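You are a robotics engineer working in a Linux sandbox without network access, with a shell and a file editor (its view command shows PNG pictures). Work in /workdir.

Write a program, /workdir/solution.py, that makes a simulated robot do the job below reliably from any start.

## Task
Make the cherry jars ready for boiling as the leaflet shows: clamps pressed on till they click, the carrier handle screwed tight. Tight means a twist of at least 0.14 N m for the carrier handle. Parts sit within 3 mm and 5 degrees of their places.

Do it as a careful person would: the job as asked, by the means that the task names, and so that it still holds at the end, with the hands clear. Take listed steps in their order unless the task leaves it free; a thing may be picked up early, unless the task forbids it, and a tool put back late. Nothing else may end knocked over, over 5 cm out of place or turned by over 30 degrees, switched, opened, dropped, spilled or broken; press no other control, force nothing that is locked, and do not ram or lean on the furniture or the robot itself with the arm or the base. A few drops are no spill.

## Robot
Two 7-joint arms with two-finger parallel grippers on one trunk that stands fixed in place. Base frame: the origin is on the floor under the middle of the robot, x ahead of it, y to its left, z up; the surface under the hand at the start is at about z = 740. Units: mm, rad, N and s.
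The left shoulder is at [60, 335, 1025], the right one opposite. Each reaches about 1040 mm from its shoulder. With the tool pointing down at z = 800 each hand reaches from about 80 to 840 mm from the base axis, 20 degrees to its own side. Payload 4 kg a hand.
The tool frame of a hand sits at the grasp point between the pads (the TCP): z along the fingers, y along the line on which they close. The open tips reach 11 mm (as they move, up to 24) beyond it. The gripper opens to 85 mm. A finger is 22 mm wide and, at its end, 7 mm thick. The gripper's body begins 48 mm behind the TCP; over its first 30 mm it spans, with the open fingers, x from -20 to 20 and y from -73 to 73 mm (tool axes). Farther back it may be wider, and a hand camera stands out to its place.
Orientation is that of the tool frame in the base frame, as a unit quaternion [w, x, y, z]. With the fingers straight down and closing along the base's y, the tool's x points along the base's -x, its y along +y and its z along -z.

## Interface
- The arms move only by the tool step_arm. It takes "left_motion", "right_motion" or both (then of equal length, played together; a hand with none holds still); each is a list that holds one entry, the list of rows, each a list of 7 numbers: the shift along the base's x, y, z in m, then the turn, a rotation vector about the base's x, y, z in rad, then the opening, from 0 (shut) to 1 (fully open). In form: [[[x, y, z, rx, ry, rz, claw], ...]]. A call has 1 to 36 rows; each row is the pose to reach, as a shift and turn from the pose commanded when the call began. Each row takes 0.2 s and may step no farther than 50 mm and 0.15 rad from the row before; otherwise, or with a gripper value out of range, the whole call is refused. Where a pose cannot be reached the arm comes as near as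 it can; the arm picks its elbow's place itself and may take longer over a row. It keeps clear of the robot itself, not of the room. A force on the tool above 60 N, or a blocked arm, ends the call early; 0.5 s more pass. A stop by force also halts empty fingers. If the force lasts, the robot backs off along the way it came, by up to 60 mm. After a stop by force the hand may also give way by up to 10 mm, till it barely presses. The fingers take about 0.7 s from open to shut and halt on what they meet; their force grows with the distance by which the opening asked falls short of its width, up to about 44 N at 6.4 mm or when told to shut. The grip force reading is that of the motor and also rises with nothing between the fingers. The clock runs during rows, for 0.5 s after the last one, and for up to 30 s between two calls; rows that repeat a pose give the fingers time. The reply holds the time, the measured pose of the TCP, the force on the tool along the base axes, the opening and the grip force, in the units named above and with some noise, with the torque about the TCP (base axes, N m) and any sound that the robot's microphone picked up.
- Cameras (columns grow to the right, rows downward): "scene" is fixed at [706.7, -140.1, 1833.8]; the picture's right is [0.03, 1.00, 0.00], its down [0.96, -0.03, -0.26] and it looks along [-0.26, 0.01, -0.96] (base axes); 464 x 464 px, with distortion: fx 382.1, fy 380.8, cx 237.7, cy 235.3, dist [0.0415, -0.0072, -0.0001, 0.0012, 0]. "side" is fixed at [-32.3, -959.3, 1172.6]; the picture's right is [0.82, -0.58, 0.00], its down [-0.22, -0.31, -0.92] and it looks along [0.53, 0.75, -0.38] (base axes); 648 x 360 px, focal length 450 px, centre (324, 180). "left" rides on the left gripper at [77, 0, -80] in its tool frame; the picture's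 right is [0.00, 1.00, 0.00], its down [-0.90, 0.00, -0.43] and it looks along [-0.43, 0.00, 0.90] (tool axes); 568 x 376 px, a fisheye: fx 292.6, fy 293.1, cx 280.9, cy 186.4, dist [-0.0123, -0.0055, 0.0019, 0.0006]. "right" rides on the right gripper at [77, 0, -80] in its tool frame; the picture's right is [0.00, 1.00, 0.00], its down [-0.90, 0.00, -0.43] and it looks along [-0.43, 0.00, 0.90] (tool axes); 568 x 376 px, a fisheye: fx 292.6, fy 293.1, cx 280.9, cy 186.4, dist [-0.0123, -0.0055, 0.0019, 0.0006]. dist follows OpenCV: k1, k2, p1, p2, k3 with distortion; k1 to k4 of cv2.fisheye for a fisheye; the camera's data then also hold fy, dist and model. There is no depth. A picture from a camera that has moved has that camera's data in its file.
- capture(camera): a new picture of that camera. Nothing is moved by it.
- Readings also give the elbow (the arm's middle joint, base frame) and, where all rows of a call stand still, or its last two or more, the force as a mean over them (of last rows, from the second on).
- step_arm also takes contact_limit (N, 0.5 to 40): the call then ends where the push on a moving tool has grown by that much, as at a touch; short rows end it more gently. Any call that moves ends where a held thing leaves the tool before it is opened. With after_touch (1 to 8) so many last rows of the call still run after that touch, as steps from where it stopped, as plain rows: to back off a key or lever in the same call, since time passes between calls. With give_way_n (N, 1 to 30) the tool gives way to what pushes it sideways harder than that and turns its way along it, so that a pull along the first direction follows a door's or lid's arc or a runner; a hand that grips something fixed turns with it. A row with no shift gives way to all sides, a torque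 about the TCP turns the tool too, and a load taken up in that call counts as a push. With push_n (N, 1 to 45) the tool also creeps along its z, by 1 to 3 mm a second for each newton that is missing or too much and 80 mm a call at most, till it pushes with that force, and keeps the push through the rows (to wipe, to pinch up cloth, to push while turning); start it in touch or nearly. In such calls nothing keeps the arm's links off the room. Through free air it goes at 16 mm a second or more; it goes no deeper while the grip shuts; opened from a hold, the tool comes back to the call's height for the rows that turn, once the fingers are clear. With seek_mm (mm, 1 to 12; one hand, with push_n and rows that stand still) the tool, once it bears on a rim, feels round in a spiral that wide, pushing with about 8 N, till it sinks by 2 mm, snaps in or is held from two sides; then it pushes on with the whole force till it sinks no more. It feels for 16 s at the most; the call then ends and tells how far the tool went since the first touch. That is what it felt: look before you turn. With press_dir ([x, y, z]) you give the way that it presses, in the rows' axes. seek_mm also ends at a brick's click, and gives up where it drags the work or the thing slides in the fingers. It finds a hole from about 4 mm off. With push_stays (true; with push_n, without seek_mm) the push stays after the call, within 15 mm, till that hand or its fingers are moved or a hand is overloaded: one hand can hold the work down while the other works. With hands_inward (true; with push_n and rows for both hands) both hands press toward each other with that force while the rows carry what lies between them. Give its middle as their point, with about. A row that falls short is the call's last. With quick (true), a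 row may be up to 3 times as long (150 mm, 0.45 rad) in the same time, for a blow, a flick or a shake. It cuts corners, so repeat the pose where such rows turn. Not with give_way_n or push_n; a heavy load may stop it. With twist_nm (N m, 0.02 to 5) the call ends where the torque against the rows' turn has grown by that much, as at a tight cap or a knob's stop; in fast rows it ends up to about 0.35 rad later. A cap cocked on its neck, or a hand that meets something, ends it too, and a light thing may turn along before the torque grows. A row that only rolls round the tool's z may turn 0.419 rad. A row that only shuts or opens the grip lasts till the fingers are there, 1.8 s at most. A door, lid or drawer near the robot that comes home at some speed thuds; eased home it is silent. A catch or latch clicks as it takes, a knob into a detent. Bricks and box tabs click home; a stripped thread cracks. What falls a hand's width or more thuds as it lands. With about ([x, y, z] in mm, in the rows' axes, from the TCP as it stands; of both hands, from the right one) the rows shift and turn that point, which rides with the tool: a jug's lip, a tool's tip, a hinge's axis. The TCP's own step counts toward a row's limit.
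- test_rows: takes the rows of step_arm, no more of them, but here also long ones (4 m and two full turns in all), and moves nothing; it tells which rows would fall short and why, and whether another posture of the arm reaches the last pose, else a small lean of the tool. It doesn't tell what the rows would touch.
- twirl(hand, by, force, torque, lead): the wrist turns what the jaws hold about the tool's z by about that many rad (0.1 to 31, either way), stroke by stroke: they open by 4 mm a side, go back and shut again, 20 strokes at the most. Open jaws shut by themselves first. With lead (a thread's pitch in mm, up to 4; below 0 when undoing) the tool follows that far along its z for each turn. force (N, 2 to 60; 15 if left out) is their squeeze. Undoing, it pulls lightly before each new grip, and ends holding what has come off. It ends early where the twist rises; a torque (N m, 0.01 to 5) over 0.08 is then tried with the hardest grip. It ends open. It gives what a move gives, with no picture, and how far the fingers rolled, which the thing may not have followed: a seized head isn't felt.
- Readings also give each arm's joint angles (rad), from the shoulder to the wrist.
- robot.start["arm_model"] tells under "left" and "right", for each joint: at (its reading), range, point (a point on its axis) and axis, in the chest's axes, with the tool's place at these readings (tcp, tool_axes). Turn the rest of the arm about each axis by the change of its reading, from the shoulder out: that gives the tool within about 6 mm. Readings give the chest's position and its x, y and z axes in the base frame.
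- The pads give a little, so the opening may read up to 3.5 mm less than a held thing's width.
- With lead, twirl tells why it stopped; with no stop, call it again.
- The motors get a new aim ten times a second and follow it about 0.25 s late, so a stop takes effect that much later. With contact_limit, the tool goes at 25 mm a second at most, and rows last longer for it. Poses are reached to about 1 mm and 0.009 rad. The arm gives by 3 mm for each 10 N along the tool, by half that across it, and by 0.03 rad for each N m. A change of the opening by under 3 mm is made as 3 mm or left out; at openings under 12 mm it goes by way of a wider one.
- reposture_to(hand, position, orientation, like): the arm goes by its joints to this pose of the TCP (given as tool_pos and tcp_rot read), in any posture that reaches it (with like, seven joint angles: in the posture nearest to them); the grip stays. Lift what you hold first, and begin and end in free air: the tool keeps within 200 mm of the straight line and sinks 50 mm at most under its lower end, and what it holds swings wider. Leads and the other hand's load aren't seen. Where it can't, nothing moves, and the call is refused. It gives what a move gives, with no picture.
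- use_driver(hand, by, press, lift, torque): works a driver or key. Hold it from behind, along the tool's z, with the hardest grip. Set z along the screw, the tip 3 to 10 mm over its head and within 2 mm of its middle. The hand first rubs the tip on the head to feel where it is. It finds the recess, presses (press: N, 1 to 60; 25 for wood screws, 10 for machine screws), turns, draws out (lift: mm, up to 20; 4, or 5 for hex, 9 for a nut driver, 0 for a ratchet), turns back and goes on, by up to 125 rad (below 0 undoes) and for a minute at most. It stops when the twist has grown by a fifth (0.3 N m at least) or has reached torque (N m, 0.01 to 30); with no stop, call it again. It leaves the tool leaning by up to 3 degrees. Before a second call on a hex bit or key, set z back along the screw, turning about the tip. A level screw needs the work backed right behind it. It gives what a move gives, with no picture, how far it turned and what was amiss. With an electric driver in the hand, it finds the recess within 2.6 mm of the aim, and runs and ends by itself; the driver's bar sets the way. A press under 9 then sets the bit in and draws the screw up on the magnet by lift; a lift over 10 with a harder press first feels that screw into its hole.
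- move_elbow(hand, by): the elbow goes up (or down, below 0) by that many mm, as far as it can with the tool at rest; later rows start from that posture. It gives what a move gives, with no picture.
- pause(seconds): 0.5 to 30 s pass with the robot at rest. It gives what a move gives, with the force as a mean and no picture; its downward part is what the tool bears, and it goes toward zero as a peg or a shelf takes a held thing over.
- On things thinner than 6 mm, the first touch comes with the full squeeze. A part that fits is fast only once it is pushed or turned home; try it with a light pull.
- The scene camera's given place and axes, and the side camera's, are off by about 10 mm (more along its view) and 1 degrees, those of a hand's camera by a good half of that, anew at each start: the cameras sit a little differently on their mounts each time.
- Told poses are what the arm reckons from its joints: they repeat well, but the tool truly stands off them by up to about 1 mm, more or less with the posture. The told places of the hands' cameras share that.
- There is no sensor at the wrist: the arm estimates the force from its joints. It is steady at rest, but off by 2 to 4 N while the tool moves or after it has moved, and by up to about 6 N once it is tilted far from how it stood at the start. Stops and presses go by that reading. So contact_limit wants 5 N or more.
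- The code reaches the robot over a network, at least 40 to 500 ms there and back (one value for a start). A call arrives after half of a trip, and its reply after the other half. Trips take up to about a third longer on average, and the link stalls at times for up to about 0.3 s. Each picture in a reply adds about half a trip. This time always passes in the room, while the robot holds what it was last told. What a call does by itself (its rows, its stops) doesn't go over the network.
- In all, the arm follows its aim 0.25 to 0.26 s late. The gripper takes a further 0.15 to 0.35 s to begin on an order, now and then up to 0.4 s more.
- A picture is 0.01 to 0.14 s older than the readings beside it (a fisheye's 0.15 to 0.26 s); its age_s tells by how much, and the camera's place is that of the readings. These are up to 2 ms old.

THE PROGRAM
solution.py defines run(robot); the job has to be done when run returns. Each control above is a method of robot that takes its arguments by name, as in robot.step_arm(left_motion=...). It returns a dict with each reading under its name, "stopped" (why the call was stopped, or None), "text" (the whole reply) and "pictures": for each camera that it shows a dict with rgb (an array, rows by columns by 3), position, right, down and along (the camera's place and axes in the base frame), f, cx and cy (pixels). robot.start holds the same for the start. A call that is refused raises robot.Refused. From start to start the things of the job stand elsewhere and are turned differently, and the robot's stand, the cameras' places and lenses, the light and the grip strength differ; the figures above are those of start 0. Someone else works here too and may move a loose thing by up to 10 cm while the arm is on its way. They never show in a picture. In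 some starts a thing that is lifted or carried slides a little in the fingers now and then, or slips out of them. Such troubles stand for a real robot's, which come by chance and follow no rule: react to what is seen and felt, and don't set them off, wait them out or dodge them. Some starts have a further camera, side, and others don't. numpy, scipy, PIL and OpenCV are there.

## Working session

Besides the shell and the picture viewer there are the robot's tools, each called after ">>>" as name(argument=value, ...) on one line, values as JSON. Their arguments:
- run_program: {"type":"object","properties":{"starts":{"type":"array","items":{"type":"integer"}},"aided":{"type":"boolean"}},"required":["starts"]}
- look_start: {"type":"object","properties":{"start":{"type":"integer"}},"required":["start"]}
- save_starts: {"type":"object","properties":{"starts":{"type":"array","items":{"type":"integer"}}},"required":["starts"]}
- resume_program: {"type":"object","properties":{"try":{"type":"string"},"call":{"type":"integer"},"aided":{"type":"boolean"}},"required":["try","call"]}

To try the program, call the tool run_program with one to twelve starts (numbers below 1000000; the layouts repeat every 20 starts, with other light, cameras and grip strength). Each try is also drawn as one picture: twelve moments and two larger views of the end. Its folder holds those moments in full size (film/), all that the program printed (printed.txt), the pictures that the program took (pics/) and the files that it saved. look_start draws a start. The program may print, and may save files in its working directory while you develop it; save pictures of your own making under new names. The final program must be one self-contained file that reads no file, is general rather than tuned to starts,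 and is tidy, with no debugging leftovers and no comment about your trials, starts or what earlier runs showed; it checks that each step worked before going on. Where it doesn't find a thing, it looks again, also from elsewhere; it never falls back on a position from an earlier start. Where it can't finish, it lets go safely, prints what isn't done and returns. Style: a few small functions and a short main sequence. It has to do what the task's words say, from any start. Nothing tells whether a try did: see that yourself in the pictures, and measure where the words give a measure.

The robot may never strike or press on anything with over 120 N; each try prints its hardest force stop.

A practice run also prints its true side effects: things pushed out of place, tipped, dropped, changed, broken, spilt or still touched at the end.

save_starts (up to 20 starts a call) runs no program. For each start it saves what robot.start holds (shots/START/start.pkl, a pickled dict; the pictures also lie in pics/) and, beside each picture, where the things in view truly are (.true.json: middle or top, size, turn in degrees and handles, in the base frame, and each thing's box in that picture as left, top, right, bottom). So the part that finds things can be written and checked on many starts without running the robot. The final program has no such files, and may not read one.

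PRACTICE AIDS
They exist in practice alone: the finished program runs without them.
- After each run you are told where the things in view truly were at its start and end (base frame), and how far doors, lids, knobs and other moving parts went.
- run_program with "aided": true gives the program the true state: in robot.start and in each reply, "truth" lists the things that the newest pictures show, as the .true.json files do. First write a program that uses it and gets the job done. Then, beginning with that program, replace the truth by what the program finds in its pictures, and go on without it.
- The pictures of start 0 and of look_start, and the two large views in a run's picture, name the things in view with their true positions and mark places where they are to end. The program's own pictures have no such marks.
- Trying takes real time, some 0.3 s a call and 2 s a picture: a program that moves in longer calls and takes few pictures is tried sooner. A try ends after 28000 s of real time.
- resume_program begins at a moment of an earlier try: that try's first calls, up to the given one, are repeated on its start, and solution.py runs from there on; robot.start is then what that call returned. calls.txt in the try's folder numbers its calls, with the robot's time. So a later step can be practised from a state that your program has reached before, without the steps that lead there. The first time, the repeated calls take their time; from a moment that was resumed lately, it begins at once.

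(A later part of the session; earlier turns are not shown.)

```bash
cd /workdir && cat src/c_view.py src/d_kinds.py
```

```text
# ---------------------------------------------------------------- pictures

def ramp(values, low, high):
    return np.clip((values - low) / (high - low), 0, 1)


def colours(rgb):
    """How well each pixel fits each named look, judged against the counter's wood."""
    logs = np.log(cv2.GaussianBlur(rgb, (0, 0), 0.8) + 8)
    red, green, blue = np.moveaxis(logs, -1, 0)
    woody = (red - blue > 0.25) & (abs(red - green - 0.22) < 0.17) & (green > blue + 0.1) & (green > 4.3)
    usual = np.median(logs[woody], axis=0) if woody.sum() > 2000 else np.float32([5.2, 5.0, 4.7])
    red, green, blue = np.moveaxis(logs - usual, -1, 0)
    cool, pale = green - red, blue - green
    clipped = (rgb[..., 0] > 248) & (rgb[..., 2] < 225)
    cool[clipped] = np.minimum(cool[clipped], 0)
    wood = ramp(np.hypot(cool, pale), 0.18, 0.1) * ramp(green, -1.0, -0.7)
    grey = ramp(pale, 0.1, 0.2) * ramp(abs(cool - 0.2), 0.22, 0.12)
    lines = [cv2.morphologyEx(image, cv2.MORPH_TOPHAT, np.ones((7, 7))) for image in (0.5 * blue, cool + pale)]
    dark = ramp(green, -0.35, -0.65)
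    reddish = np.maximum(ramp(cool, -0.13, -0.25), 0.7 * grey * ramp(cool, 0.24, 0.18))
    return {"wood": wood, "other": 1 - wood, "grey": grey, "dark": dark, "red": reddish,
            "cherry": np.maximum(reddish, 0.8 * np.maximum(dark, grey)),
            "pit": ramp(cv2.morphologyEx(green, cv2.MORPH_BLACKHAT, np.ones((41, 41))), 0.3, 0.55),
            "green": np.maximum(ramp(cool, 0.22, 0.3), 0.8 * grey * ramp(green, -0.1, 0.1)),
            "glint": cv2.dilate(ramp(np.maximum(*lines), 0.05, 0.12), np.ones((3, 3)))}


def edge_field(rgb):
    """The edges' strength and doubled direction per pixel, each edge scaled to its own contrast."""
    smooth = cv2.GaussianBlur(np.sqrt(rgb / rgb.mean()), (0, 0), 0.9)
    dx, dy = cv2.Scharr(smooth, -1, 1, 0) / 32, cv2.Scharr(smooth, -1, 0, 1) / 32
    peak = cv2.blur(cv2.dilate((dx * dx + dy * dy).sum(-1), np.ones((3, 3))), (3, 3))
    return np.dstack([(dx * dx - dy * dy).sum(-1), (2 * dx * dy).sum(-1)]) / (peak[..., None] + 0.012 ** 2)


def read(image, u, v):
    """The image's values at these tables of columns and rows."""
    return np.concatenate([cv2.remap(image, u[i:i + 30000], v[i:i + 30000], cv2.INTER_LINEAR)
                           for i in range(0, len(u), 30000)])


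class View:
    """A picture from a hand's camera, with the fingers blanked out unless they are asked for."""

    def __init__(self, arm, fingers=False):
        self.lens = arm.robot.capture(camera=arm.side)["pictures"][arm.side]
        self.arm, self.tool = arm, arm.pose
        self.told = arm.pose @ CAMERA
        self.told[:3, :3] = np.column_stack([self.lens[axis] for axis in ("right", "down", "along")])
        rgb = self.lens["rgb"].astype(np.float32)
        clear = self.unhidden(rgb.shape[:2], [] if fingers else finger_blocks(arm.width))
        self.colours = {name: fit * clear for name, fit in colours(rgb).items()}
        sharp = edge_field(rgb) * clear[..., None]
        self.edges = [sharp] + [cv2.GaussianBlur(sharp, (0, 0), blur) * (1 + blur / 2) for blur in (1.2, 3)]

    @property
    def eye(self):
        return (self.told @ self.arm.mount)[:3, 3]

    def pixels(self, poses, points):
        """Columns and rows of the points, for each pose."""
        precision = np.float32 if poses.ndim > 2 else float
        relative = (inv(self.told @ self.arm.mount) @ poses).astype(precision)
        points = np.column_stack([points, np.ones(len(points))]).astype(precision).T
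        x, y, z = (relative[..., axis, :] @ points for axis in range(3))
        off = np.sqrt(x * x + y * y) + 1e-6
        angle = np.arctan2(off, z)
        scale = angle * np.polyval(np.float32([*self.lens["dist"][::-1], 1]), angle * angle) / off
        return x * scale * self.lens["f"] + self.lens["cx"], y * scale * self.lens["fy"] + self.lens["cy"]

    def unhidden(self, size, blocks):
        """1 inside the lens' circle, except on these blocks of the hand."""
        mask = np.zeros(size, np.float32)
        cv2.circle(mask, (round(self.lens["cx"]), round(self.lens["cy"])), round(1.02 * self.lens["f"]), 1, -1)
        for corners in blocks:
            outline = np.column_stack(self.pixels(self.tool, corners))
            cv2.fillConvexPoly(mask, cv2.convexHull(outline.round().astype(np.int32)), 0)
        return mask

    def share(self, colour, poses, points):
        """For each pose, the share of the points that have this look."""
        return read(self.colours[colour], *self.pixels(poses.reshape(-1, 4, 4), points)).mean(-1)

    def match(self, outline, poses, softness=0):
        """For each pose, how well the outline's strokes lie along the edges, from 0 to 1."""
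        (u, v), (u2, v2) = self.pixels(poses, outline.mean(1)), self.pixels(poses, outline[:, 1])
        du, dv, field = u2 - u, v2 - v, read(self.edges[softness], u, v)
        along = field[..., 0] * (dv * dv - du * du) - field[..., 1] * 2 * du * dv
        return (along / (du * du + dv * dv + 1e-9)).mean(-1)


def fit(sights, guess, spread, pivot, marks=(), doubt=0.01):
    """The pose near the guess that best suits these pairs of a view and an outline, and its match.

    The spread is the leeway in shifts along and turns about the pivot's axes.
    """
    spread, dice = np.array(spread, float), np.random.default_rng(0)
    mean, scatter, held = np.zeros(6), np.eye(6), inv(pivot) @ guess
    for softness in (2, 2, 1, 1, 1, 0, 0, 0, 0):
        tries = dice.multivariate_normal(mean, scatter, 70 * np.count_nonzero(spread)) * (spread > 0)
        poses = pivot @ nudge(tries * spread) @ held
        merit = np.mean([view.match(outline, poses, softness) + sum(view.share(c, poses, at) for c, at in marks)
                         for view, outline in sights], axis=0)
        best = tries[np.argsort(doubt * (tries ** 2).sum(1) - merit)[:len(tries) // 14]]
        mean, scatter = best.mean(0), 0.15 * scatter + 1.2 * np.cov(best.T)
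    pose = pivot @ nudge(mean * spread) @ held
    return pose, np.mean([view.match(outline, pose[None]) for view, outline in sights])


def strokes(*lines, length=3.0):
    """Polylines, cut into short strokes: the form in which outlines are matched."""
    out = []
    for line in lines:
        line = np.array(line, float)
        for a, b in zip(line, line[1:]):
            ends = np.linspace(a, b, max(round(norm(b - a) / length), 1) + 1)
            out += zip(ends, ends[1:])
    return np.array(out)


def arc(radius, z, start=0, end=360, count=None):
    """Points on a level circle about the z axis."""
    angle = np.radians(np.linspace(start, end, count or max(round(radius * (end - start) / 200), 8) + 1))
    return np.column_stack([radius * np.cos(angle), radius * np.sin(angle), np.full(len(angle), z)])


def spots(radius, z, count):
    return arc(radius, z, count=count + 1)[1:]



# ------------------------------------------------------------------- parts

@dataclass(eq=False)
class Aspect:
    """How a part looks from its top or from its side."""
    outline: np.ndarray     # of a round part: with the eye toward its +x
    marks: list             # (colour, points): its core, what is round that, and more


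@dataclass(eq=False)
class Kind:
    """A kind of part, in its own frame: upright, with the origin in the middle of its foot."""
    name: str
    turns: int              # how many turns about its z axis leave it the same
    solids: list            # (half length, half width, corner radius, bottom, top)
    top: Aspect = None
    side: Aspect = None
    rests: list = field(default_factory=lambda: [shift()])  # how it can lie on the counter, the usual way first
    grasps: list = ()       # (tool pose, width)
    least: float = 0.2      # the least match that counts as seeing it
    sway: float = 2.0       # how far it may turn between the pads
    lean: float = 50.0      # how far the hand may lean to put it into its place

    def alike(self, poses):
        """The same poses, in all turns that make no difference."""
        return every(poses, turn("z", np.arange(self.turns) * 360 / self.turns))

    def from_above(self, pose):
        return self.top if upright(pose) or not self.side else self.side

    def core(self, pose):
        """The middle of what tells the part from other things."""
        return apply(pose, self.from_above(pose).marks[0][1]).mean(0)

    def span(self, pose):
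        """The heights of the part's two ends."""
        return apply(pose, [(0, 0, self.solids[0][3]), (0, 0, self.solids[-1][4])])[:, 2]

    def seen_from(self, view, pose):
        """The view, and the outline that the part shows in it."""
        eye = apply(inv(pose), [view.eye])[0]
        over = eye - [0, 0, self.solids[-1][4]]
        aspect = self.top if over[2] > 0.55 * norm(over) or not self.side else self.side
        facing = heading(eye) if self.turns == ROUND else 180 * (self.turns == 2 and eye[1] < 0)
        outline = apply(turn("z", facing), aspect.outline)
        along, sight = outline[:, 1] - outline[:, 0], outline[:, 0] - eye
        return view, outline[abs((along * sight).sum(1)) < 0.93 * norm(along, axis=1) * norm(sight, axis=1)]


@dataclass(eq=False)
class Part:
    kind: Kind
    pose: np.ndarray
    fitted: bool = False
    drawn: bool = False

    def sits_at(self, pose):
        off = self.kind.alike(inv(pose) @ self.pose)
        twisted = self.kind.turns < ROUND and abs(heading(off[:, :3, 0])).min() > 5
        return norm(off[0, :3, 3]) < 3 and off[0, 2, 2] > np.cos(np.radians(4)) and not twisted


@dataclass(eq=False)
class Find:
    kind: Kind
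    pose: np.ndarray
    score: float
    eye: np.ndarray


def both_sides(*lines):
    return [np.array(line) * [1, side, 1] for line in lines for side in (1, -1)]


def clamp_profile(out):
    """The clamp's sheet as seen edge on, moved outward by so much."""
    leg = np.array([(34.5 + out, 7, 1), (31.75 + out, 7, 5), (31.75 + out, 7, 24 + out)])
    loop = np.array([(10.3 + out, 7, 25), (10.3 + out, 7, 36.5 + out)])
    return [np.vstack([half, half[::-1] * [-1, 1, 1]]) for half in (leg, loop)]


def clamp_top(end):
    """One half of the clamp as seen from its top."""
    lines = [[(10.8, 6.7, 24.3), (32.4, 6.7, 24.3), (32.4, -6.7, 24.3), (10.8, -6.7, 24.3)],
             [(0, 6.7, 36.7), (10.8, 6.7, 36.7), (10.8, -6.7, 36.7), (0, -6.7, 36.7)],
             [(0, 6.7, 24.3), (10.8, 6.7, 24.3)], [(33, 6.7, 22.3), (33, 6.7, 5), (33.8, 6.7, 1)]]
    return [np.array(line) * [end, 1, 1] for line in lines]


def handle_profile(out):
    """The sides of the handle's shaft and knob, moved outward by so much."""
    return both_sides([(0, 9 + out, 0), (0, 9 + out, 100)], [(0, 16.5 + out, 104), (0, 16.5 + out, 123)])


def across(ys, zs):
    """A grid of points in the plane through a round part's axis that faces the eye."""
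    return np.array([(0, y, z) for y in ys for z in zs])


def cylinder(radius, bottom, top):
    return radius, radius, radius, bottom, top


def grasps(width, tips, yaws=(0,), rolls=(0, 180)):
    """Grasps that put the finger tips at (x, y, z) with a lean, in these turns of the part and of the wrist."""
    return [(turn("z", yaw) @ shift(*tip) @ pointing(0, lean) @ turn("z", roll) @ shift(z=-tip_reach(width)), width)
            for *tip, lean in tips for yaw in yaws for roll in rolls]


ROUND = 24
REACH = np.array([(150, -800), (890, 450)])
SUPPORTS = [0, 10, 22, 36, 50, 64, 78, 92]
FINGERS = strokes(*both_sides([(10.6, 49.6, -26), (10.6, 49.6, 8), (10.6, 44.4, 8), (10.6, 44.4, -26)],
                              [(6.4, 42.4, 10.2), (-8.2, 42.4, 10.2)], [(-10.2, 42.4, 8), (-10.2, 42.4, -26)]), length=2)
HOLES = every(turn("z", [30, 150, 270]), turn("z", [0, 9, -9, 0, 18, -18]) @ shift([45, 65, 65, 87, 87, 87], 0, 10))
HOLE = strokes(arc(4.15, 0))
THERMOMETER_SIDE = [arc(8.7, 97.4, -80, 80), arc(8, 49, -80, 80),
                    *both_sides([(0, 9, 56), (0, 9, 100)], [(0, 3.7, 5), (0, 3.7, 35)])]

CARRIER = Kind(
    "carrier", 3, [cylinder(105, 0, 10)],
    Aspect(apply(HOLES, HOLE.reshape(-1, 3)).reshape(-1, 2, 3),
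           [("grey", np.vstack([spots(100, 10, 12), spots(20, 10, 4)])), ("wood", spots(118, 10, 16)),
            ("pit", HOLES[:, :3, 3])]),
    least=0.3)
JAR = Kind(
    "jar", ROUND, [cylinder(30, 0, 83)],
    Aspect(strokes(arc(30, 75.3), arc(21.5, 71), arc(26.5, 0, -60, 60)),
           [("red", np.vstack([spots(19, 71, 8), spots(8, 71, 3)])), ("wood", spots(38, 75, 12))]),
    Aspect(strokes(*both_sides([(0, 23, 6), (0, 23, 66)], [(0, 27, 2), (0, 27, 68)], [(0, 22, 78), (0, 22, 82)],
                               arc(30, 76, 50, 90)),
                   arc(22, 2, -80, 80), arc(22, 70, -80, 80), arc(22, 83, -80, 80)),
           [("cherry", across([-17, 0, 17], [10, 28, 46, 64])),
            ("wood", np.vstack([across([-36, 36], [5, 28, 52, 75]), across([-12, 12], [-16, 98])])),
            ("other", across([-17, -9, 9, 17], [75, 80]))]),
    [shift(), shift(z=28.7) @ turn("y", -87.6) @ shift(z=-41)],
    grasps(59, [(0, 0, 56, 0), (4.9, 0, 56.6, 15), (9.5, 0, 58.5, 30)]) + grasps(54, [(-7.8, 0, 40, -45)]),
    sway=0.7)
RING = Kind(
    "ring", 1, [cylinder(29, 0, 2)],
    Aspect(strokes(arc(29.2, 1, 12, 348), arc(23.3, 1), [(30, 5, 1), (38.2, 5, 1), (38.2, -5, 1), (30, -5, 1)]),
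           [("red", spots(26, 1, 12)), ("wood", spots(55, -10, 12)), ("red", [(32, 0, 1), (35, 2, 1), (35, -2, 1)]),
            ("wood", spots(14, 0, 6))]),
    rests=[shift(z=22), shift()],
    grasps=grasps(10, [(42, 0, -8, 0), (44, 0, -8, 12), (46.5, 0, -7, 24), (42.5, 0, -7, -12)], rolls=[0]),
    sway=3)
LID = Kind(
    "lid", ROUND, [cylinder(29, 0, 11)],
    Aspect(strokes(arc(27.5, 11, 90, 270), arc(28.75, 0, -90, 90)),
           [("green", np.vstack([spots(25, 8, 12), spots(10, 11, 3)])), ("wood", spots(37, 6, 12))]),
    grasps=grasps(58, [(0, 0, 2.1, 0), (0, 0, 3.8, 12)]))
CLAMP = Kind(
    "clamp", 2, [(36, 7, 0, 0, 25), (11, 7, 0, 24, 37)],
    Aspect(strokes(*clamp_top(1), *clamp_top(-1)),
           [("grey", [(x, y, 24.3) for x in (-28, -18, 18, 28) for y in (-3, 3)]),
            ("wood", [(x, y, 24.3) for x in (-42, -25, 25, 42) for y in (-16, 16)]),
            ("grey", [(x, y, 36.7) for x in (-6, 6) for y in (-3, 3)])]),
    Aspect(strokes(*clamp_profile(1), *clamp_profile(-1)),
           [("glint", [(0, 7, 24)]), ("wood", spots(22, 0, 12)[:, [0, 2, 1]] * [2, 1, 1.4] + [0, -7, 24]),
            ("glint", strokes(*clamp_profile(0), length=8).mean(1))]),
    [shift(y=24, z=7) @ turn("x", 90), shift()],
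    grasps(22, [(0, 0, 25.5, 0), (1, 0, 27, 15), (-2.3, 0, 30.8, 45), (1.5, 0, 36.5, 70), (5.3, 0, 36.8, 90),
                (1.5, 0, 41.5, 110)], [-90])
    + grasps(14.5, [(5.3, 0, 30, 90)], [-90], (90, 270)) + grasps(14.5, [(1.5, 0, 30, 90)], [-110, -70], (90, 270)),
    lean=20)
HANDLE = Kind(
    "handle", ROUND, [cylinder(9, 0, 104), cylinder(16.5, 104, 128)],
    Aspect(strokes(arc(14, 128), arc(7.1, 128), arc(16.2, 104, -80, 80), *both_sides([(0, 9, 0), (0, 9, 50)]),
                   arc(9, 0, -90, 90)),
           [("dark", np.vstack([spots(14, 118, 8), spots(3, 128, 3)])), ("wood", spots(30, 116, 12))]),
    Aspect(strokes(*handle_profile(0), arc(9, 0, -90, 90), arc(16.5, 104, -90, 90), arc(14, 128, -90, 90)),
           [("dark", spots(11, 0, 8)[:, [2, 0, 1]] + [0, 0, 116]),
            ("wood", spots(30, 0, 12)[:, [2, 0, 1]] + [0, 0, 116]), ("grey", across([0], range(6, 100, 12))),
            ("other", strokes(*handle_profile(-2), length=12).mean(1)),
            ("wood", strokes(*handle_profile(3), length=12).mean(1))]),
    [shift(z=17.5) @ turn("y", -85.7) @ shift(z=-116), shift()],
    grasps(33, [(0, 0, 107, 0), (-7.8, 0, 108.1, -45)]) + grasps(18, [(-7.5, 0, z, -86) for z in (12, 70)])
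    + grasps(33, [(-7, 0, 113, -86)], [-22, 22]),
    sway=2)
THERMOMETER = Kind(
    "thermometer", ROUND, [cylinder(4, 0, 49), cylinder(9, 49, 106)],
    Aspect(strokes(arc(6.3, 106), arc(8.7, 103.3, 90, 270), *THERMOMETER_SIDE),
           [("red", spots(6, 103, 6)), ("wood", spots(17, 100, 12)), ("grey", across([0], [56, 66]))]),
    Aspect(strokes(arc(6.3, 106, -80, 80), *THERMOMETER_SIDE),
           [("red", across([-5, 5], [98, 103])), ("wood", across([-15, 15], [60, 80, 100])),
            ("grey", across([-3, 3], [58, 72, 86]))]),
    [shift(z=5), shift(z=9) @ turn("y", -90) @ shift(z=-100)],
    grasps(18, [(0, 0, 76, 0), (4, 0, 76, 15)]) + grasps(18, [(1, 0, 76, -45)]))
BLOCK = Kind(
    "block", 1, [(65, 30, 0, 0, 35)],
    Aspect(strokes(arc(10.25, 35) + [35, 0, 0], [(65, 30, 35), (-65, 30, 35), (-65, -30, 35), (65, -30, 35), (65, 30, 35)]),
           [("pit", spots(7, 35, 6) + [35, 0, 0]), ("wood", spots(16, 35, 12) + [35, 0, 0]),
            ("other", [(-40, 0, 35), (-40, 0, 70)])]),
    rests=[shift(-35)])
RAILS = Kind("rails", 1, [(42, 45, 0, -22, 0)])
NEEDED = [CARRIER, BLOCK, HANDLE] + 3 * [JAR, RING, LID, CLAMP]


def upright(pose):
    return pose[2, 2] > 0.7


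def inside(place, area):
    return (area[0] < place[:2]).all() and (place[:2] < area[1]).all()


def clearance(points, parts):
    """Each point's distance from the nearest of these parts."""
    nearest = np.full(points.shape[:-1], 999.0)
    for part in parts:
        x, y, z = np.moveaxis(apply(inv(part.pose), points), -1, 0)
        for length, width, corner, bottom, top in part.kind.solids:
            aside = np.hypot(np.maximum(abs(x) - length + corner, 0), np.maximum(abs(y) - width + corner, 0)) - corner
            nearest = np.minimum(nearest, np.hypot(np.maximum(aside, 0), z - np.clip(z, bottom, top)))
    return nearest


def likeness(views, marks, poses):
    """For each pose, how well the colours there agree with the marks."""
    shares = [view.share(colour, poses, points) for colour, points in marks for view in views]
    return np.prod(shares, axis=0) ** (1 / len(shares))


def locate(views, kind, guess, leeway=3.0, tilt=0.0):
    """The pose of a part near the guess, and how well its outline matches; without tilt it rests as guessed."""
    aspect = kind.from_above(guess)
    turning = leeway * (kind.turns < ROUND or not upright(guess))
    pivot = shift(*apply(guess, aspect.outline.mean((0, 1))[None])[0])
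    sights = [kind.seen_from(view, guess) for view in views]
    return fit(sights, guess, [leeway, leeway, tilt / 2, tilt, tilt, turning], pivot, aspect.marks[2:])


def sighting(views, kind, guess, leeway):
    """Like locate, but the colour of the part's core counts in the score."""
    pose, match = locate(views, kind, guess, leeway)
    return pose, match * (1 + likeness(views, kind.from_above(guess).marks[:1], pose)[0]) / 2


def search(views, kind, rest, middle, radius):
    """The parts of this kind, resting like this, that the views may show near this place."""
    steps, marks = np.arange(-radius, radius + 1, 3.0), kind.from_above(rest).marks
    grid = shift(middle[0] + steps[:, None], middle[1] + steps, TABLE).reshape(-1, 4, 4)
    core, around = (likeness(views, [(colour, apply(rest, points))], grid) for colour, points in marks[:2])
    likely = np.argsort(-core * around)[:min(800, 1 + np.sum((core > 0.55) & (around > 0.4)))]
    poses = every(grid[likely], turn("z", np.arange(0, 360 / kind.turns if upright(rest) else 360, 4)) @ rest)
    alike = likeness(views, marks, poses)
    poses, found = poses[np.argsort(-alike)[:min(3000, np.sum(alike > 0.55))]], []
    if len(poses):
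        promise = likeness(views, marks, poses) + 0.5 * views[0].match(kind.from_above(rest).outline, poses, 2)
        poses = poses[np.argsort(-promise)]
    while len(poses) and len(found) < 7:
        pose, match = locate(views, kind, poses[0])
        found.append(Find(kind, pose, match * likeness(views, marks, poses[0])[0] ** 3, views[0].eye))
        reversed_ = poses[:, :3, 2] @ poses[0, :3, 2] < -0.9
        poses = poses[reversed_ | (gap(poses @ inv(rest), poses[0] @ inv(rest)) > 30)]
    return found


def triangulate(views, kind, middle, known):
    """The pose of a part near this place as two views show it, also tilted or on top of other things."""
    def attested(pose, match):
        return match * likeness(views, kind.from_above(pose).marks, pose)[0], pose

    for view in views:
        view.colours["wood"] = np.maximum(view.colours["wood"], 0.75)
    finds = [find for rest in every(shift(z=SUPPORTS), np.array(kind.rests[-2:]))
             for find in search(views, kind, rest, middle, 180)
             if all(norm(kind.core(find.pose) - kind.core(part.pose)) > 25 for part in known if part.kind is kind)]
    options = [(0, None)]
    for find in sorted(finds, key=lambda find: -find.score)[:5]:
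        score, pose = attested(*locate(views, kind, locate(views, kind, find.pose, 4, 12)[0], 2, 4))
        options += [(score / 1.15, pose), attested(*locate(views, kind, find.pose))]
    score, pose = max(options, key=lambda option: option[0])
    if score < 0.18:
        raise Lost(f"the {kind.name} is not near where it was")
    return pose


def pick_out(finds, wanted, known, area):
    """The wanted parts among the finds: the best attested first, and none in line with a known part."""
    def attested(find):
        others = [f for f in finds if f.kind is find.kind and norm(f.eye - find.eye) > 50]
        return find.score + 0.9 * max([f.score for f in others if gap(f.pose, find.pose) < 12], default=0)

    parts, wanted = [], list(wanted)
    for find in sorted(finds, key=attested, reverse=True):
        core = find.kind.core(find.pose)
        sight = np.linspace(find.eye, find.eye + (core - find.eye) * (find.eye[2] - TABLE) / (find.eye[2] - core[2]), 100)
        free = clearance(sight, [p for p in known + parts if p.kind is not BLOCK]).min() > 3
        if find.kind in wanted and attested(find) > 0.15 and free and inside(core, area):
            parts.append(Part(find.kind, find.pose))
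            wanted.remove(find.kind)
    return parts
```

```bash
cd /workdir && cat src/e_bench.py
```

```text
# ---------------------------------------------------------------- planning

SPARE = 17.0            # how much wider than a part the fingers open
HOVER = 50.0            # how far over a grasp the hand stops to look
REGRASP = 6.0           # the cost of setting a part down on the way


@dataclass
class Seat:
    """A place for a part: its pose on a base part, and how deep it goes in."""
    base: Part
    offset: np.ndarray
    depth: float
    overrun: float = 1.5    # how far past it the hand aims, to feel it

    @property
    def pose(self):
        return self.base.pose @ self.offset


def effort(arm, tools, width, obstacles):
    """How awkward or cramped it is for the hand to stand at these poses; infinite where it cannot."""
    cost = np.maximum(arm.strain(tools), arm.strain(shift(z=HOVER) @ tools)) + 2 * np.hypot(*tools[:, :2, 2].T)
    cost[tools[:, 2, 2] > -0.65] = np.inf
    open_to = np.isfinite(cost)
    centres, radii = hand_balls(width + SPARE)
    centres = apply(tools[open_to], centres)
    room = (clearance(centres, obstacles) - radii).min(1)
    back = (centres[..., 0] + radii - 0.5 * (centres[..., 2] - TABLE)).max(1) - np.maximum(tools[open_to, 0, 3] + 30, 670)
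    cost[open_to] += np.where(room < 2, np.inf, np.maximum(14 - room, 0) / 3) + np.maximum(back, 0) / 8
    return cost


def holds(arm, kind, poses, obstacles):
    """By pose and grasp: the least effort of holding the part there, and the part's turn that gives it."""
    if len(poses) == 1:
        below = kind.core(poses[0]) - np.outer(np.arange(0, 100, 5), [0, 0, 1])
        obstacles = [part for part in obstacles if clearance(below, [part]).min() > 0]
    turned = (kind.alike(poses) if upright(poses[0]) or len(poses) == 1 else poses).reshape(len(poses), -1, 4, 4)
    costs = np.stack([effort(arm, every(turned, grasp), width, obstacles).reshape(len(poses), -1)
                      for grasp, width in kind.grasps], -1)
    return costs.min(1), turned[np.arange(len(poses))[:, None], costs.argmin(1)]


def finishing(arm, kind, pose, obstacles):
    """Like holds, for a part's final place: only grasps from above will do."""
    costs, turned = holds(arm, kind, pose[None], obstacles)
    steep = np.array([-grasp[2, 2] for grasp, _ in kind.grasps])
    return np.where(steep > np.cos(np.radians(kind.lean)), costs, np.inf), turned


def stopovers(kind, others):
    """Sets of poses in which the part could be set down on the free middle of the counter."""
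    front = min(part.pose[0, 3] for part in others)
    places = shift(np.arange(front + 45, front + 310, 33)[:, None], np.arange(-450, 200, 35), TABLE).reshape(-1, 4, 4)
    places = places[clearance(places[:, :3, 3] + [0, 0, 8], others) > (80 if kind is HANDLE else 55)]
    turned = every(places, turn("z", np.arange(0, 360, 30)))
    standing, lying = turned if kind.turns < ROUND else places, turned @ kind.rests[0]
    return {CLAMP: [lying, standing], HANDLE: [lying @ shift(z=52)], THERMOMETER: []}.get(kind, [standing])


def next_carry(arms, part, goal, stops, others):
    """The first carry on the easiest way to the goal: arm, grasp, the part's turn for it, and where it goes."""
    kind, count = part.kind, len(part.kind.grasps)
    rows = [[holds(arm, kind, poses, others) for arm in arms] for poses in [part.pose[None]] + stops if len(poses)]
    last = finishing(arms[0], kind, goal, others)
    rows.append([last] + (len(arms) - 1) * [(last[0] + np.inf, last[1])])
    costs, poses = (np.vstack([np.hstack([cell[i] for cell in row]) for row in rows]) for i in (0, 1))
    costs += (gap(poses, part.pose) + gap(poses, goal)) / 800
    left = np.append(np.full(len(costs) - 1, np.inf), 0)
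    for _ in range(3):
        onward = (costs + left[:, None])[1:].min(0)
        left[:-1] = (costs + onward).min(1)[:-1] + REGRASP
    hold = (costs[0] + onward).argmin()
    if np.isinf(left[0]):
        raise Setback(f"there is no way to take the {kind.name} to its place")
    return arms[hold // count], kind.grasps[hold % count], poses[0, hold], poses[1 + (costs[:, hold] + left)[1:].argmin(), hold]
```

```bash
cd /workdir && cat src/f_job.py
```

```text
# ----------------------------------------------------------------- the job

LOOKOUTS = {"left": [(440, 190), (590, 160), (500, -60)],
            "right": [(400, -560), (600, -490), (440, -330), (670, -230), (480, -40)]}
FEELERS = [(0, 0, 0), *spots(1.1, 0, 5), *spots(2.3, 0, 7)]


@dataclass
class Load:
    """A part in a hand: how it is held, and where it came from."""
    part: Part
    grasp: np.ndarray
    width: float
    origin: np.ndarray


class Bench:
    """The two arms and what is known of the parts."""

    def __init__(self, robot):
        self.robot, self.parts, self.area = robot, [], REACH
        self.right, self.left = self.arms = Arm(robot, "right"), Arm(robot, "left")

    def the(self, kind):
        return next(part for part in self.parts if part.kind is kind)

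    def without(self, part):
        """All parts but this one and what is fitted to it."""
        return [p for p in self.parts if p is not part and not (p.fitted and part and part.kind is CARRIER)]

    def headroom(self, arm, goal):
        """The height that clears all parts on the hand's way to the goal."""
        way = np.linspace(arm.pose[:2, 3], goal[:2, 3], 20)
        tops = [part.kind.span(part.pose).max() for part in self.without(arm.load and arm.load.part)
                if norm(way - part.pose[:2, 3], axis=1).min() < 180]
        return max(tops + [TABLE + 40]) + 25

    def go(self, arm, goal, opening=None, hang=30.0):
        """Park the other arm and travel to the goal, so high that what hangs below the hand clears all parts."""
        for other in self.arms:
            if other is not arm and gap(other.pose, other.rest) > 20:
                other.travel(other.rest, self.headroom(other, other.rest) + 50)
        arm.travel(goal, self.headroom(arm, goal) + hang, opening)

    def view_of(self, arms, part, offset, yaw):
        """Bring one of these hands to where its camera looks down on the part, and take a picture."""
        yaws, leans = (a.ravel() for a in np.meshgrid(np.arange(0, 360, 10), np.arange(-30, 41, 10)))
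        tools = shift(*part.pose[:3, 3]) @ pointing(yaws, leans) @ shift(*offset)
        costs = np.array([effort(arm, tools, 70, self.parts) + abs(wrap(yaws - yaw)) / 30 for arm in arms])
        if np.isinf(costs).all():
            raise Lost(f"the {part.kind.name} is out of sight")
        arm = arms[costs.min(1).argmin()]
        self.go(arm, tools[costs.min(0).argmin()], FULL_OPENING, 60)
        return View(arm)

    def survey(self, wanted, known, rests):
        """Look the counter over with both hands until the wanted parts are found, in so many of their rests."""
        finds = []
        for aside, height in ((0, 1030), (45, 1000), (-45, 1000)):
            for arm in (self.left, self.right):
                for x, y in LOOKOUTS[arm.side]:
                    lookout = shift(x - abs(aside), y + aside, height) @ pointing(90 * arm.sign, -10)
                    self.go(arm, lookout, FULL_OPENING, 150)
                    if not arm.aligned:
                        self.align_camera(arm)
                    view = View(arm)
                    finds += [find for kind in set(wanted) for rest in kind.rests[:rests]
                              for find in search([view], kind, rest, view.eye, 330)]
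            parts = pick_out(finds, wanted, known, self.area)
            if len(parts) == len(wanted):
                return parts
        raise Setback("not all parts can be found")

    def take_stock(self):
        self.parts = self.survey(NEEDED, [], 1)
        self.parts += [Part(RAILS, part.pose) for part in self.parts if part.kind is RING]
        self.parts.append(Part(THERMOMETER, self.the(BLOCK).pose @ shift(-40, 0, 5)))
        places = np.array([part.pose[:2, 3] for part in self.parts])
        self.area = np.array([places.min(0) - [70, 110], np.minimum(places.max(0) + 110, REACH[1])])

    def align_camera(self, arm):
        """Find how the camera sits on its mount from where it sees the fingers."""
        view = View(arm, fingers=True)
        seen, match = fit([(view, FINGERS)], view.tool, [6, 6, 6, 0, 0, 0], view.tool, doubt=0)
        if match > 0.45:
            arm.mount, arm.aligned = inv(view.told) @ view.tool @ inv(seen) @ view.told, True

    def sight_holes(self, carrier, offset, yaw):
        """A view of the carrier, the holes that are clear in it, and their pixels."""
        view = self.view_of([self.right], carrier, offset, yaw)
        self.look(view, carrier, 5)
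        fits = [fit([(view, HOLE)], hole, [1, 1, 0, 0, 0, 0], hole) for hole in carrier.pose @ HOLES]
        holes, matches = map(np.array, zip(*fits))
        return view, HOLES[matches > 0.55, :3, 3], np.array(view.pixels(shift(), holes[matches > 0.55, :3, 3]))

    def calibrate(self):
        """Refine the right camera's mount and the carrier's pose from its holes, seen from all round."""
        arm, carrier = self.right, self.the(CARRIER)
        sights = [self.sight_holes(carrier, offset, yaw) for offset, yaw in
                  (((-10, 100, -150), -60), ((60, 0, -210), -130), ((-10, -100, -150), -220), ((0, 0, -130), -300))]
        mount, pose, lens = arm.mount, carrier.pose, inv(sights[0][0].tool) @ sights[0][0].told

        def misses(change):
            arm.mount = inv(lens) @ nudge(change[:6]) @ lens @ mount
            carrier.pose = pose @ shift(*change[6:8]) @ turn("z", change[8])
            pixels = [(view.pixels(carrier.pose, holes) - seen).ravel() for view, holes, seen in sights]
            return np.concatenate(pixels + [5 * change[:3]])

        best = least_squares(misses, np.zeros(9), loss="soft_l1", f_scale=0.5).x
        if np.percentile(abs(misses(best)), 85) > 0.7:
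            arm.mount, carrier.pose = mount, pose
            raise Setback("the views of the carrier do not agree")

    def look(self, view, part, leeway=3.0):
        """Bring the part's pose up to date from a view; what is fitted to the carrier goes with it."""
        kind, core = part.kind, part.kind.core(part.pose)
        pose, score = sighting([view], kind, part.pose, leeway)
        if kind is not CARRIER or score < 0.2:
            finds = search([view], kind, shift(*-core[:2], -TABLE) @ part.pose, core, 160)
            for found in pick_out(finds, [kind], self.without(part), self.area):
                alike = kind.alike(found.pose) if upright(found.pose) else found.pose[None]
                elsewhere, better = sighting([view], kind, alike[(alike[:, :3, 0] @ pose[:3, 0]).argmax()], leeway)
                if better > 1.15 * score:
                    pose, score = elsewhere, better
        if score > kind.least:
            for other in self.parts:
                if kind is CARRIER and other.fitted:
                    other.pose = pose @ inv(part.pose) @ other.pose
            part.pose = pose
        elif kind is not CARRIER:
            raise Lost(f"the {kind.name} is not where it was")

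    def find_again(self, part, yaw):
        """Look for a part from two places over where it was last, then all over the counter."""
        try:
            first = self.view_of(self.arms, part, (0, -50, -190), yaw)
            if part.kind is CARRIER:
                return self.look(first, part)
            second = self.view_of([first.arm], part, (0, 50, -190), yaw)
            part.pose = triangulate([first, second], part.kind, part.pose[:2, 3], self.without(part))
        except Lost:
            part.pose = self.survey([part.kind], self.without(part), 2)[0].pose

    def draw_out(self, ring, grasp):
        """Hook a ring with shut fingers and slide it along its rails till its tab is past their ends."""
        arm = self.right
        hook = shift(z=-4) @ pointing(0, np.degrees(np.arcsin(grasp[0, 2])) / 2) @ shift(z=-tip_reach(0))
        arm.move(ring.pose @ shift(z=20) @ hook, opening=0)
        if not arm.move(ring.pose @ hook, step=5, contact_limit=6):
            arm.move(ring.pose @ shift(26) @ hook, ring.pose @ shift(23) @ hook, step=4)
            ring.pose = ring.pose @ shift(14)
        ring.drawn = True
        arm.lift(30)

    def grip(self, arm, part, grasp, width):
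        """Lower the fingers round the part, as far as what it lies on lets them, and shut them."""
        tool = part.pose @ grasp
        touched = arm.move(tool @ shift(z=-15), tool, step=5, contact_limit=7)
        short = max((inv(arm.pose) @ tool)[2, 3], 0) if touched else 0
        if short > (14 if part.kind is RING else 3):
            raise Setback(f"the fingers met something on their way to the {part.kind.name}")
        arm.move(opening=0)
        if abs(arm.width - width) > 4:
            raise Setback(f"the fingers did not close on the {part.kind.name}")
        arm.load = Load(part, grasp @ shift(z=-short), width, part.pose)

    def take(self, arm, part, grasp, width):
        """Grip the part; False if it turns out to lie elsewhere, which calls for a new plan."""
        planned = part.pose
        self.go(arm, shift(z=HOVER) @ part.pose @ grasp, width + SPARE)
        self.look(View(arm), part)
        if gap(part.pose, planned) > 10 or part.pose[:3, 2] @ planned[:3, 2] < 0.97:
            return False
        if part.kind is RING and not part.drawn:
            self.draw_out(part, grasp)
            return False
        planned = part.pose
        arm.move(shift(z=32) @ part.pose @ grasp)
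        self.look(View(arm), part, 1.5)
        if gap(part.pose, planned) > 3:
            return False
        self.grip(arm, part, grasp, width)
        return True

    def carry(self, arm, seat):
        """Carry the load to over the seat; returns the tool's pose in the part's frame, as seen there."""
        part, grasp = arm.load.part, arm.load.grasp
        goal = seat.pose @ grasp
        hang = max((pose @ grasp)[2, 3] - pose[2, 3] for pose in (part.pose, seat.pose)) + 10
        rise = max(self.headroom(arm, goal) + hang - goal[2, 3], seat.depth + 20)
        self.go(arm, shift(z=rise) @ goal, hang=hang)
        view = View(arm)
        guess, spread = view.tool @ inv(grasp), [2, 0.7, 3, 0.7, part.kind.sway, 0.7]
        held, _ = fit([part.kind.seen_from(view, guess)], guess, spread, view.tool, doubt=0.015)
        return inv(held) @ view.tool

    def set_down(self, arm, seat):
        """Carry the load to the seat and lower it in, feeling round if it catches on a rim."""
        part, grasp = arm.load.part, self.carry(arm, seat)
        if seat.base.kind:
            arm.move(shift(z=seat.depth + 20) @ seat.pose @ grasp)
            self.look(View(arm), self.the(CARRIER), 1.5)
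        for feeler in FEELERS:
            tool = shift(*feeler) @ seat.pose @ grasp
            arm.move(shift(z=seat.depth + 4) @ tool)
            arm.move(shift(z=-seat.overrun) @ tool, step=2.5, contact_limit=5)
            if -3 < arm.pose[2, 3] - tool[2, 3] < max(3, seat.depth / 2):
                part.pose = seat.pose
                return
            arm.move(shift(z=seat.depth + 4) @ tool)
        raise Setback(f"the {part.kind.name} does not go into its place")

    def release(self, arm):
        width, arm.load = arm.width, None
        arm.move(opening=min(width + SPARE, FULL_OPENING))
        arm.lift(HOVER)

    def let_go(self):
        """Put back what a hand still holds, note where a part left a hand, and get the hands clear."""
        for arm in self.arms:
            load = arm.load
            if load and abs(arm.width - load.width) < 4 and "left the tool" not in arm.stopped:
                with suppress(Setback):
                    self.set_down(arm, Seat(Part(None, load.origin), shift(), 30))
            if load:
                load.part.pose = shift(*(arm.pose @ inv(load.grasp) - load.part.pose)[:2, 3]) @ load.part.pose
            if gap(arm.pose, arm.rest) > 20:
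                self.release(arm)

    def bring(self, part, seat):
        """Take the part to its seat, setting it down on the way as needed; ends with it still held."""
        for _ in range(9):
            others = self.without(part)
            arm, grasp, part.pose, pose = next_carry(self.arms, part, seat.pose, stopovers(part.kind, others), others)
            if not self.take(arm, part, *grasp):
                continue
            if gap(pose, seat.pose) < 1:
                return self.set_down(arm, replace(seat, offset=inv(seat.base.pose) @ pose))
            self.set_down(arm, Seat(Part(None, pose), shift(), 28 if part.kind is RING else 5))
            self.release(arm)
        raise Setback(f"the {part.kind.name} did not get to its place")

    def press_home(self):
        """Push the held clamp down until it clicks."""
        arm = self.right
        arm.sounds.clear()
        arm.lift(-40, step=2.5, contact_limit=36)
        arm.move(arm.pose)
        self.release(arm)
        if "snap" not in "".join(arm.sounds[-1:]):
            raise Setback("the clamp did not click")

    def screw_tight(self, handle):
        """Take the handle on the stud by its knob, from straight above, and turn it till it is tight."""
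        arm, stud = self.right, handle.pose
        self.release(arm)
        tools = every(HANDLE.alike(stud), HANDLE.grasps[0][0])
        tool = tools[(effort(arm, tools, 33, []) + abs(arm.posture(tools)[3] - 180) / 100).argmin()]
        self.go(arm, shift(z=30) @ tool)
        self.look(View(arm), handle)
        if gap(handle.pose, stud) > 8 or arm.move(tool, step=5, contact_limit=6):
            raise Setback("the handle does not stand on its stud")
        for _ in range(5):
            arm.call(self.robot.twirl, hand="right", by=12, force=25, torque=0.2, lead=1.25)
            if arm.stopped:
                break
        if "torque asked" not in arm.stopped:
            raise Setback(f"the handle did not come tight ({arm.stopped})")
        self.release(arm)

    def check(self, part, seat):
        """See that the part, now let go, sits in its seat."""
        view, kind = View(self.right), part.kind
        self.look(view, self.the(CARRIER), 1.5)
        due = shift(z=-5 * (kind is HANDLE)) @ seat.pose
        spread = [2, 2, 2, 3, 3, 2] if kind is RING else [2, 2, 0, 0, 0, 2 * (kind is CLAMP)]
        part.pose, match = fit([kind.seen_from(view, due)], due, spread, due)
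        if match < kind.least or not part.sits_at(due):
            raise Setback(f"the {kind.name} does not sit in its place")

    def install(self, part, seat):
        """Bring the part to its seat, fasten it there and check it."""
        if part.kind in (CLAMP, HANDLE) or not part.sits_at(seat.pose):
            self.bring(part, seat)
            if part.kind is CLAMP:
                self.press_home()
            elif part.kind is HANDLE:
                self.screw_tight(part)
            else:
                self.release(self.right)
        else:
            self.view_of([self.right], part, (0, 0, -110), 180)
        self.check(part, seat)
        part.fitted = True

    def persist(self, part, step, *details):
        """Do a step on a part; after a setback let go, find the part again and begin the step anew."""
        for attempt in range(6):
            try:
                if attempt:
                    self.let_go()
                    self.find_again(part, 90 + 70 * attempt)
                return step(*details)
            except Setback as setback:
                print(f"Setback: {setback}.")
        raise Setback(f"nothing helped with the {part.kind.name}")


def assembly(carrier, jars):
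    """The leaflet's steps, as (kind, seat); jars are the jars in the three cups."""
    for angle in (90, 210, 330):
        yield JAR, Seat(carrier, turn("z", angle) @ shift(64, 0, 10) @ turn("z", -angle), 18)
    for jar, tab in zip(jars, (90, -90, -90)):
        yield RING, Seat(jar, shift(z=76) @ turn("z", tab), 7)
    for jar in jars:
        yield LID, Seat(jar, shift(z=78), 6)
    for jar in jars:
        yield CLAMP, Seat(jar, shift(z=68), 22)
    yield HANDLE, Seat(carrier, shift(z=19), 7, overrun=4.5)
    yield THERMOMETER, Seat(carrier, shift(z=90), 52)


def handiest_turn(arm, carrier):
    """Of the carrier's three like turns, the one in which the hand reaches all seats most easily."""
    def cost(pose):
        base, jars, total = Part(CARRIER, pose), [], 0
        for kind, seat in assembly(base, jars):
            total += min(finishing(arm, kind, seat.pose, [])[0].min(), 100)
            if kind is JAR:
                jars.append(Part(JAR, seat.pose))
        return total

    return min(CARRIER.alike(carrier.pose), key=cost)


def do_job(bench):
    bench.take_stock()
    carrier, jars = bench.the(CARRIER), []
    bench.persist(carrier, bench.calibrate)
    carrier.pose = handiest_turn(bench.right, carrier)
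    for kind, seat in assembly(carrier, jars):
        part = min((p for p in bench.parts if p.kind is kind and not p.fitted), key=lambda p: gap(p.pose, seat.pose))
        bench.persist(part, bench.install, part, seat)
        if kind is JAR:
            jars.append(part)
    bench.right.lift(40)


def run(robot):
    bench = Bench(robot)
    try:
        do_job(bench)
        print("The jars are ready for boiling.")
    except Setback as setback:
        with suppress(Setback):
            bench.let_go()
        left = [part.kind.name for part in bench.parts if part.kind.grasps and not part.fitted]
        print(f"Given up: {setback}. Not in place: {', '.join(left) or 'everything'}.")
```

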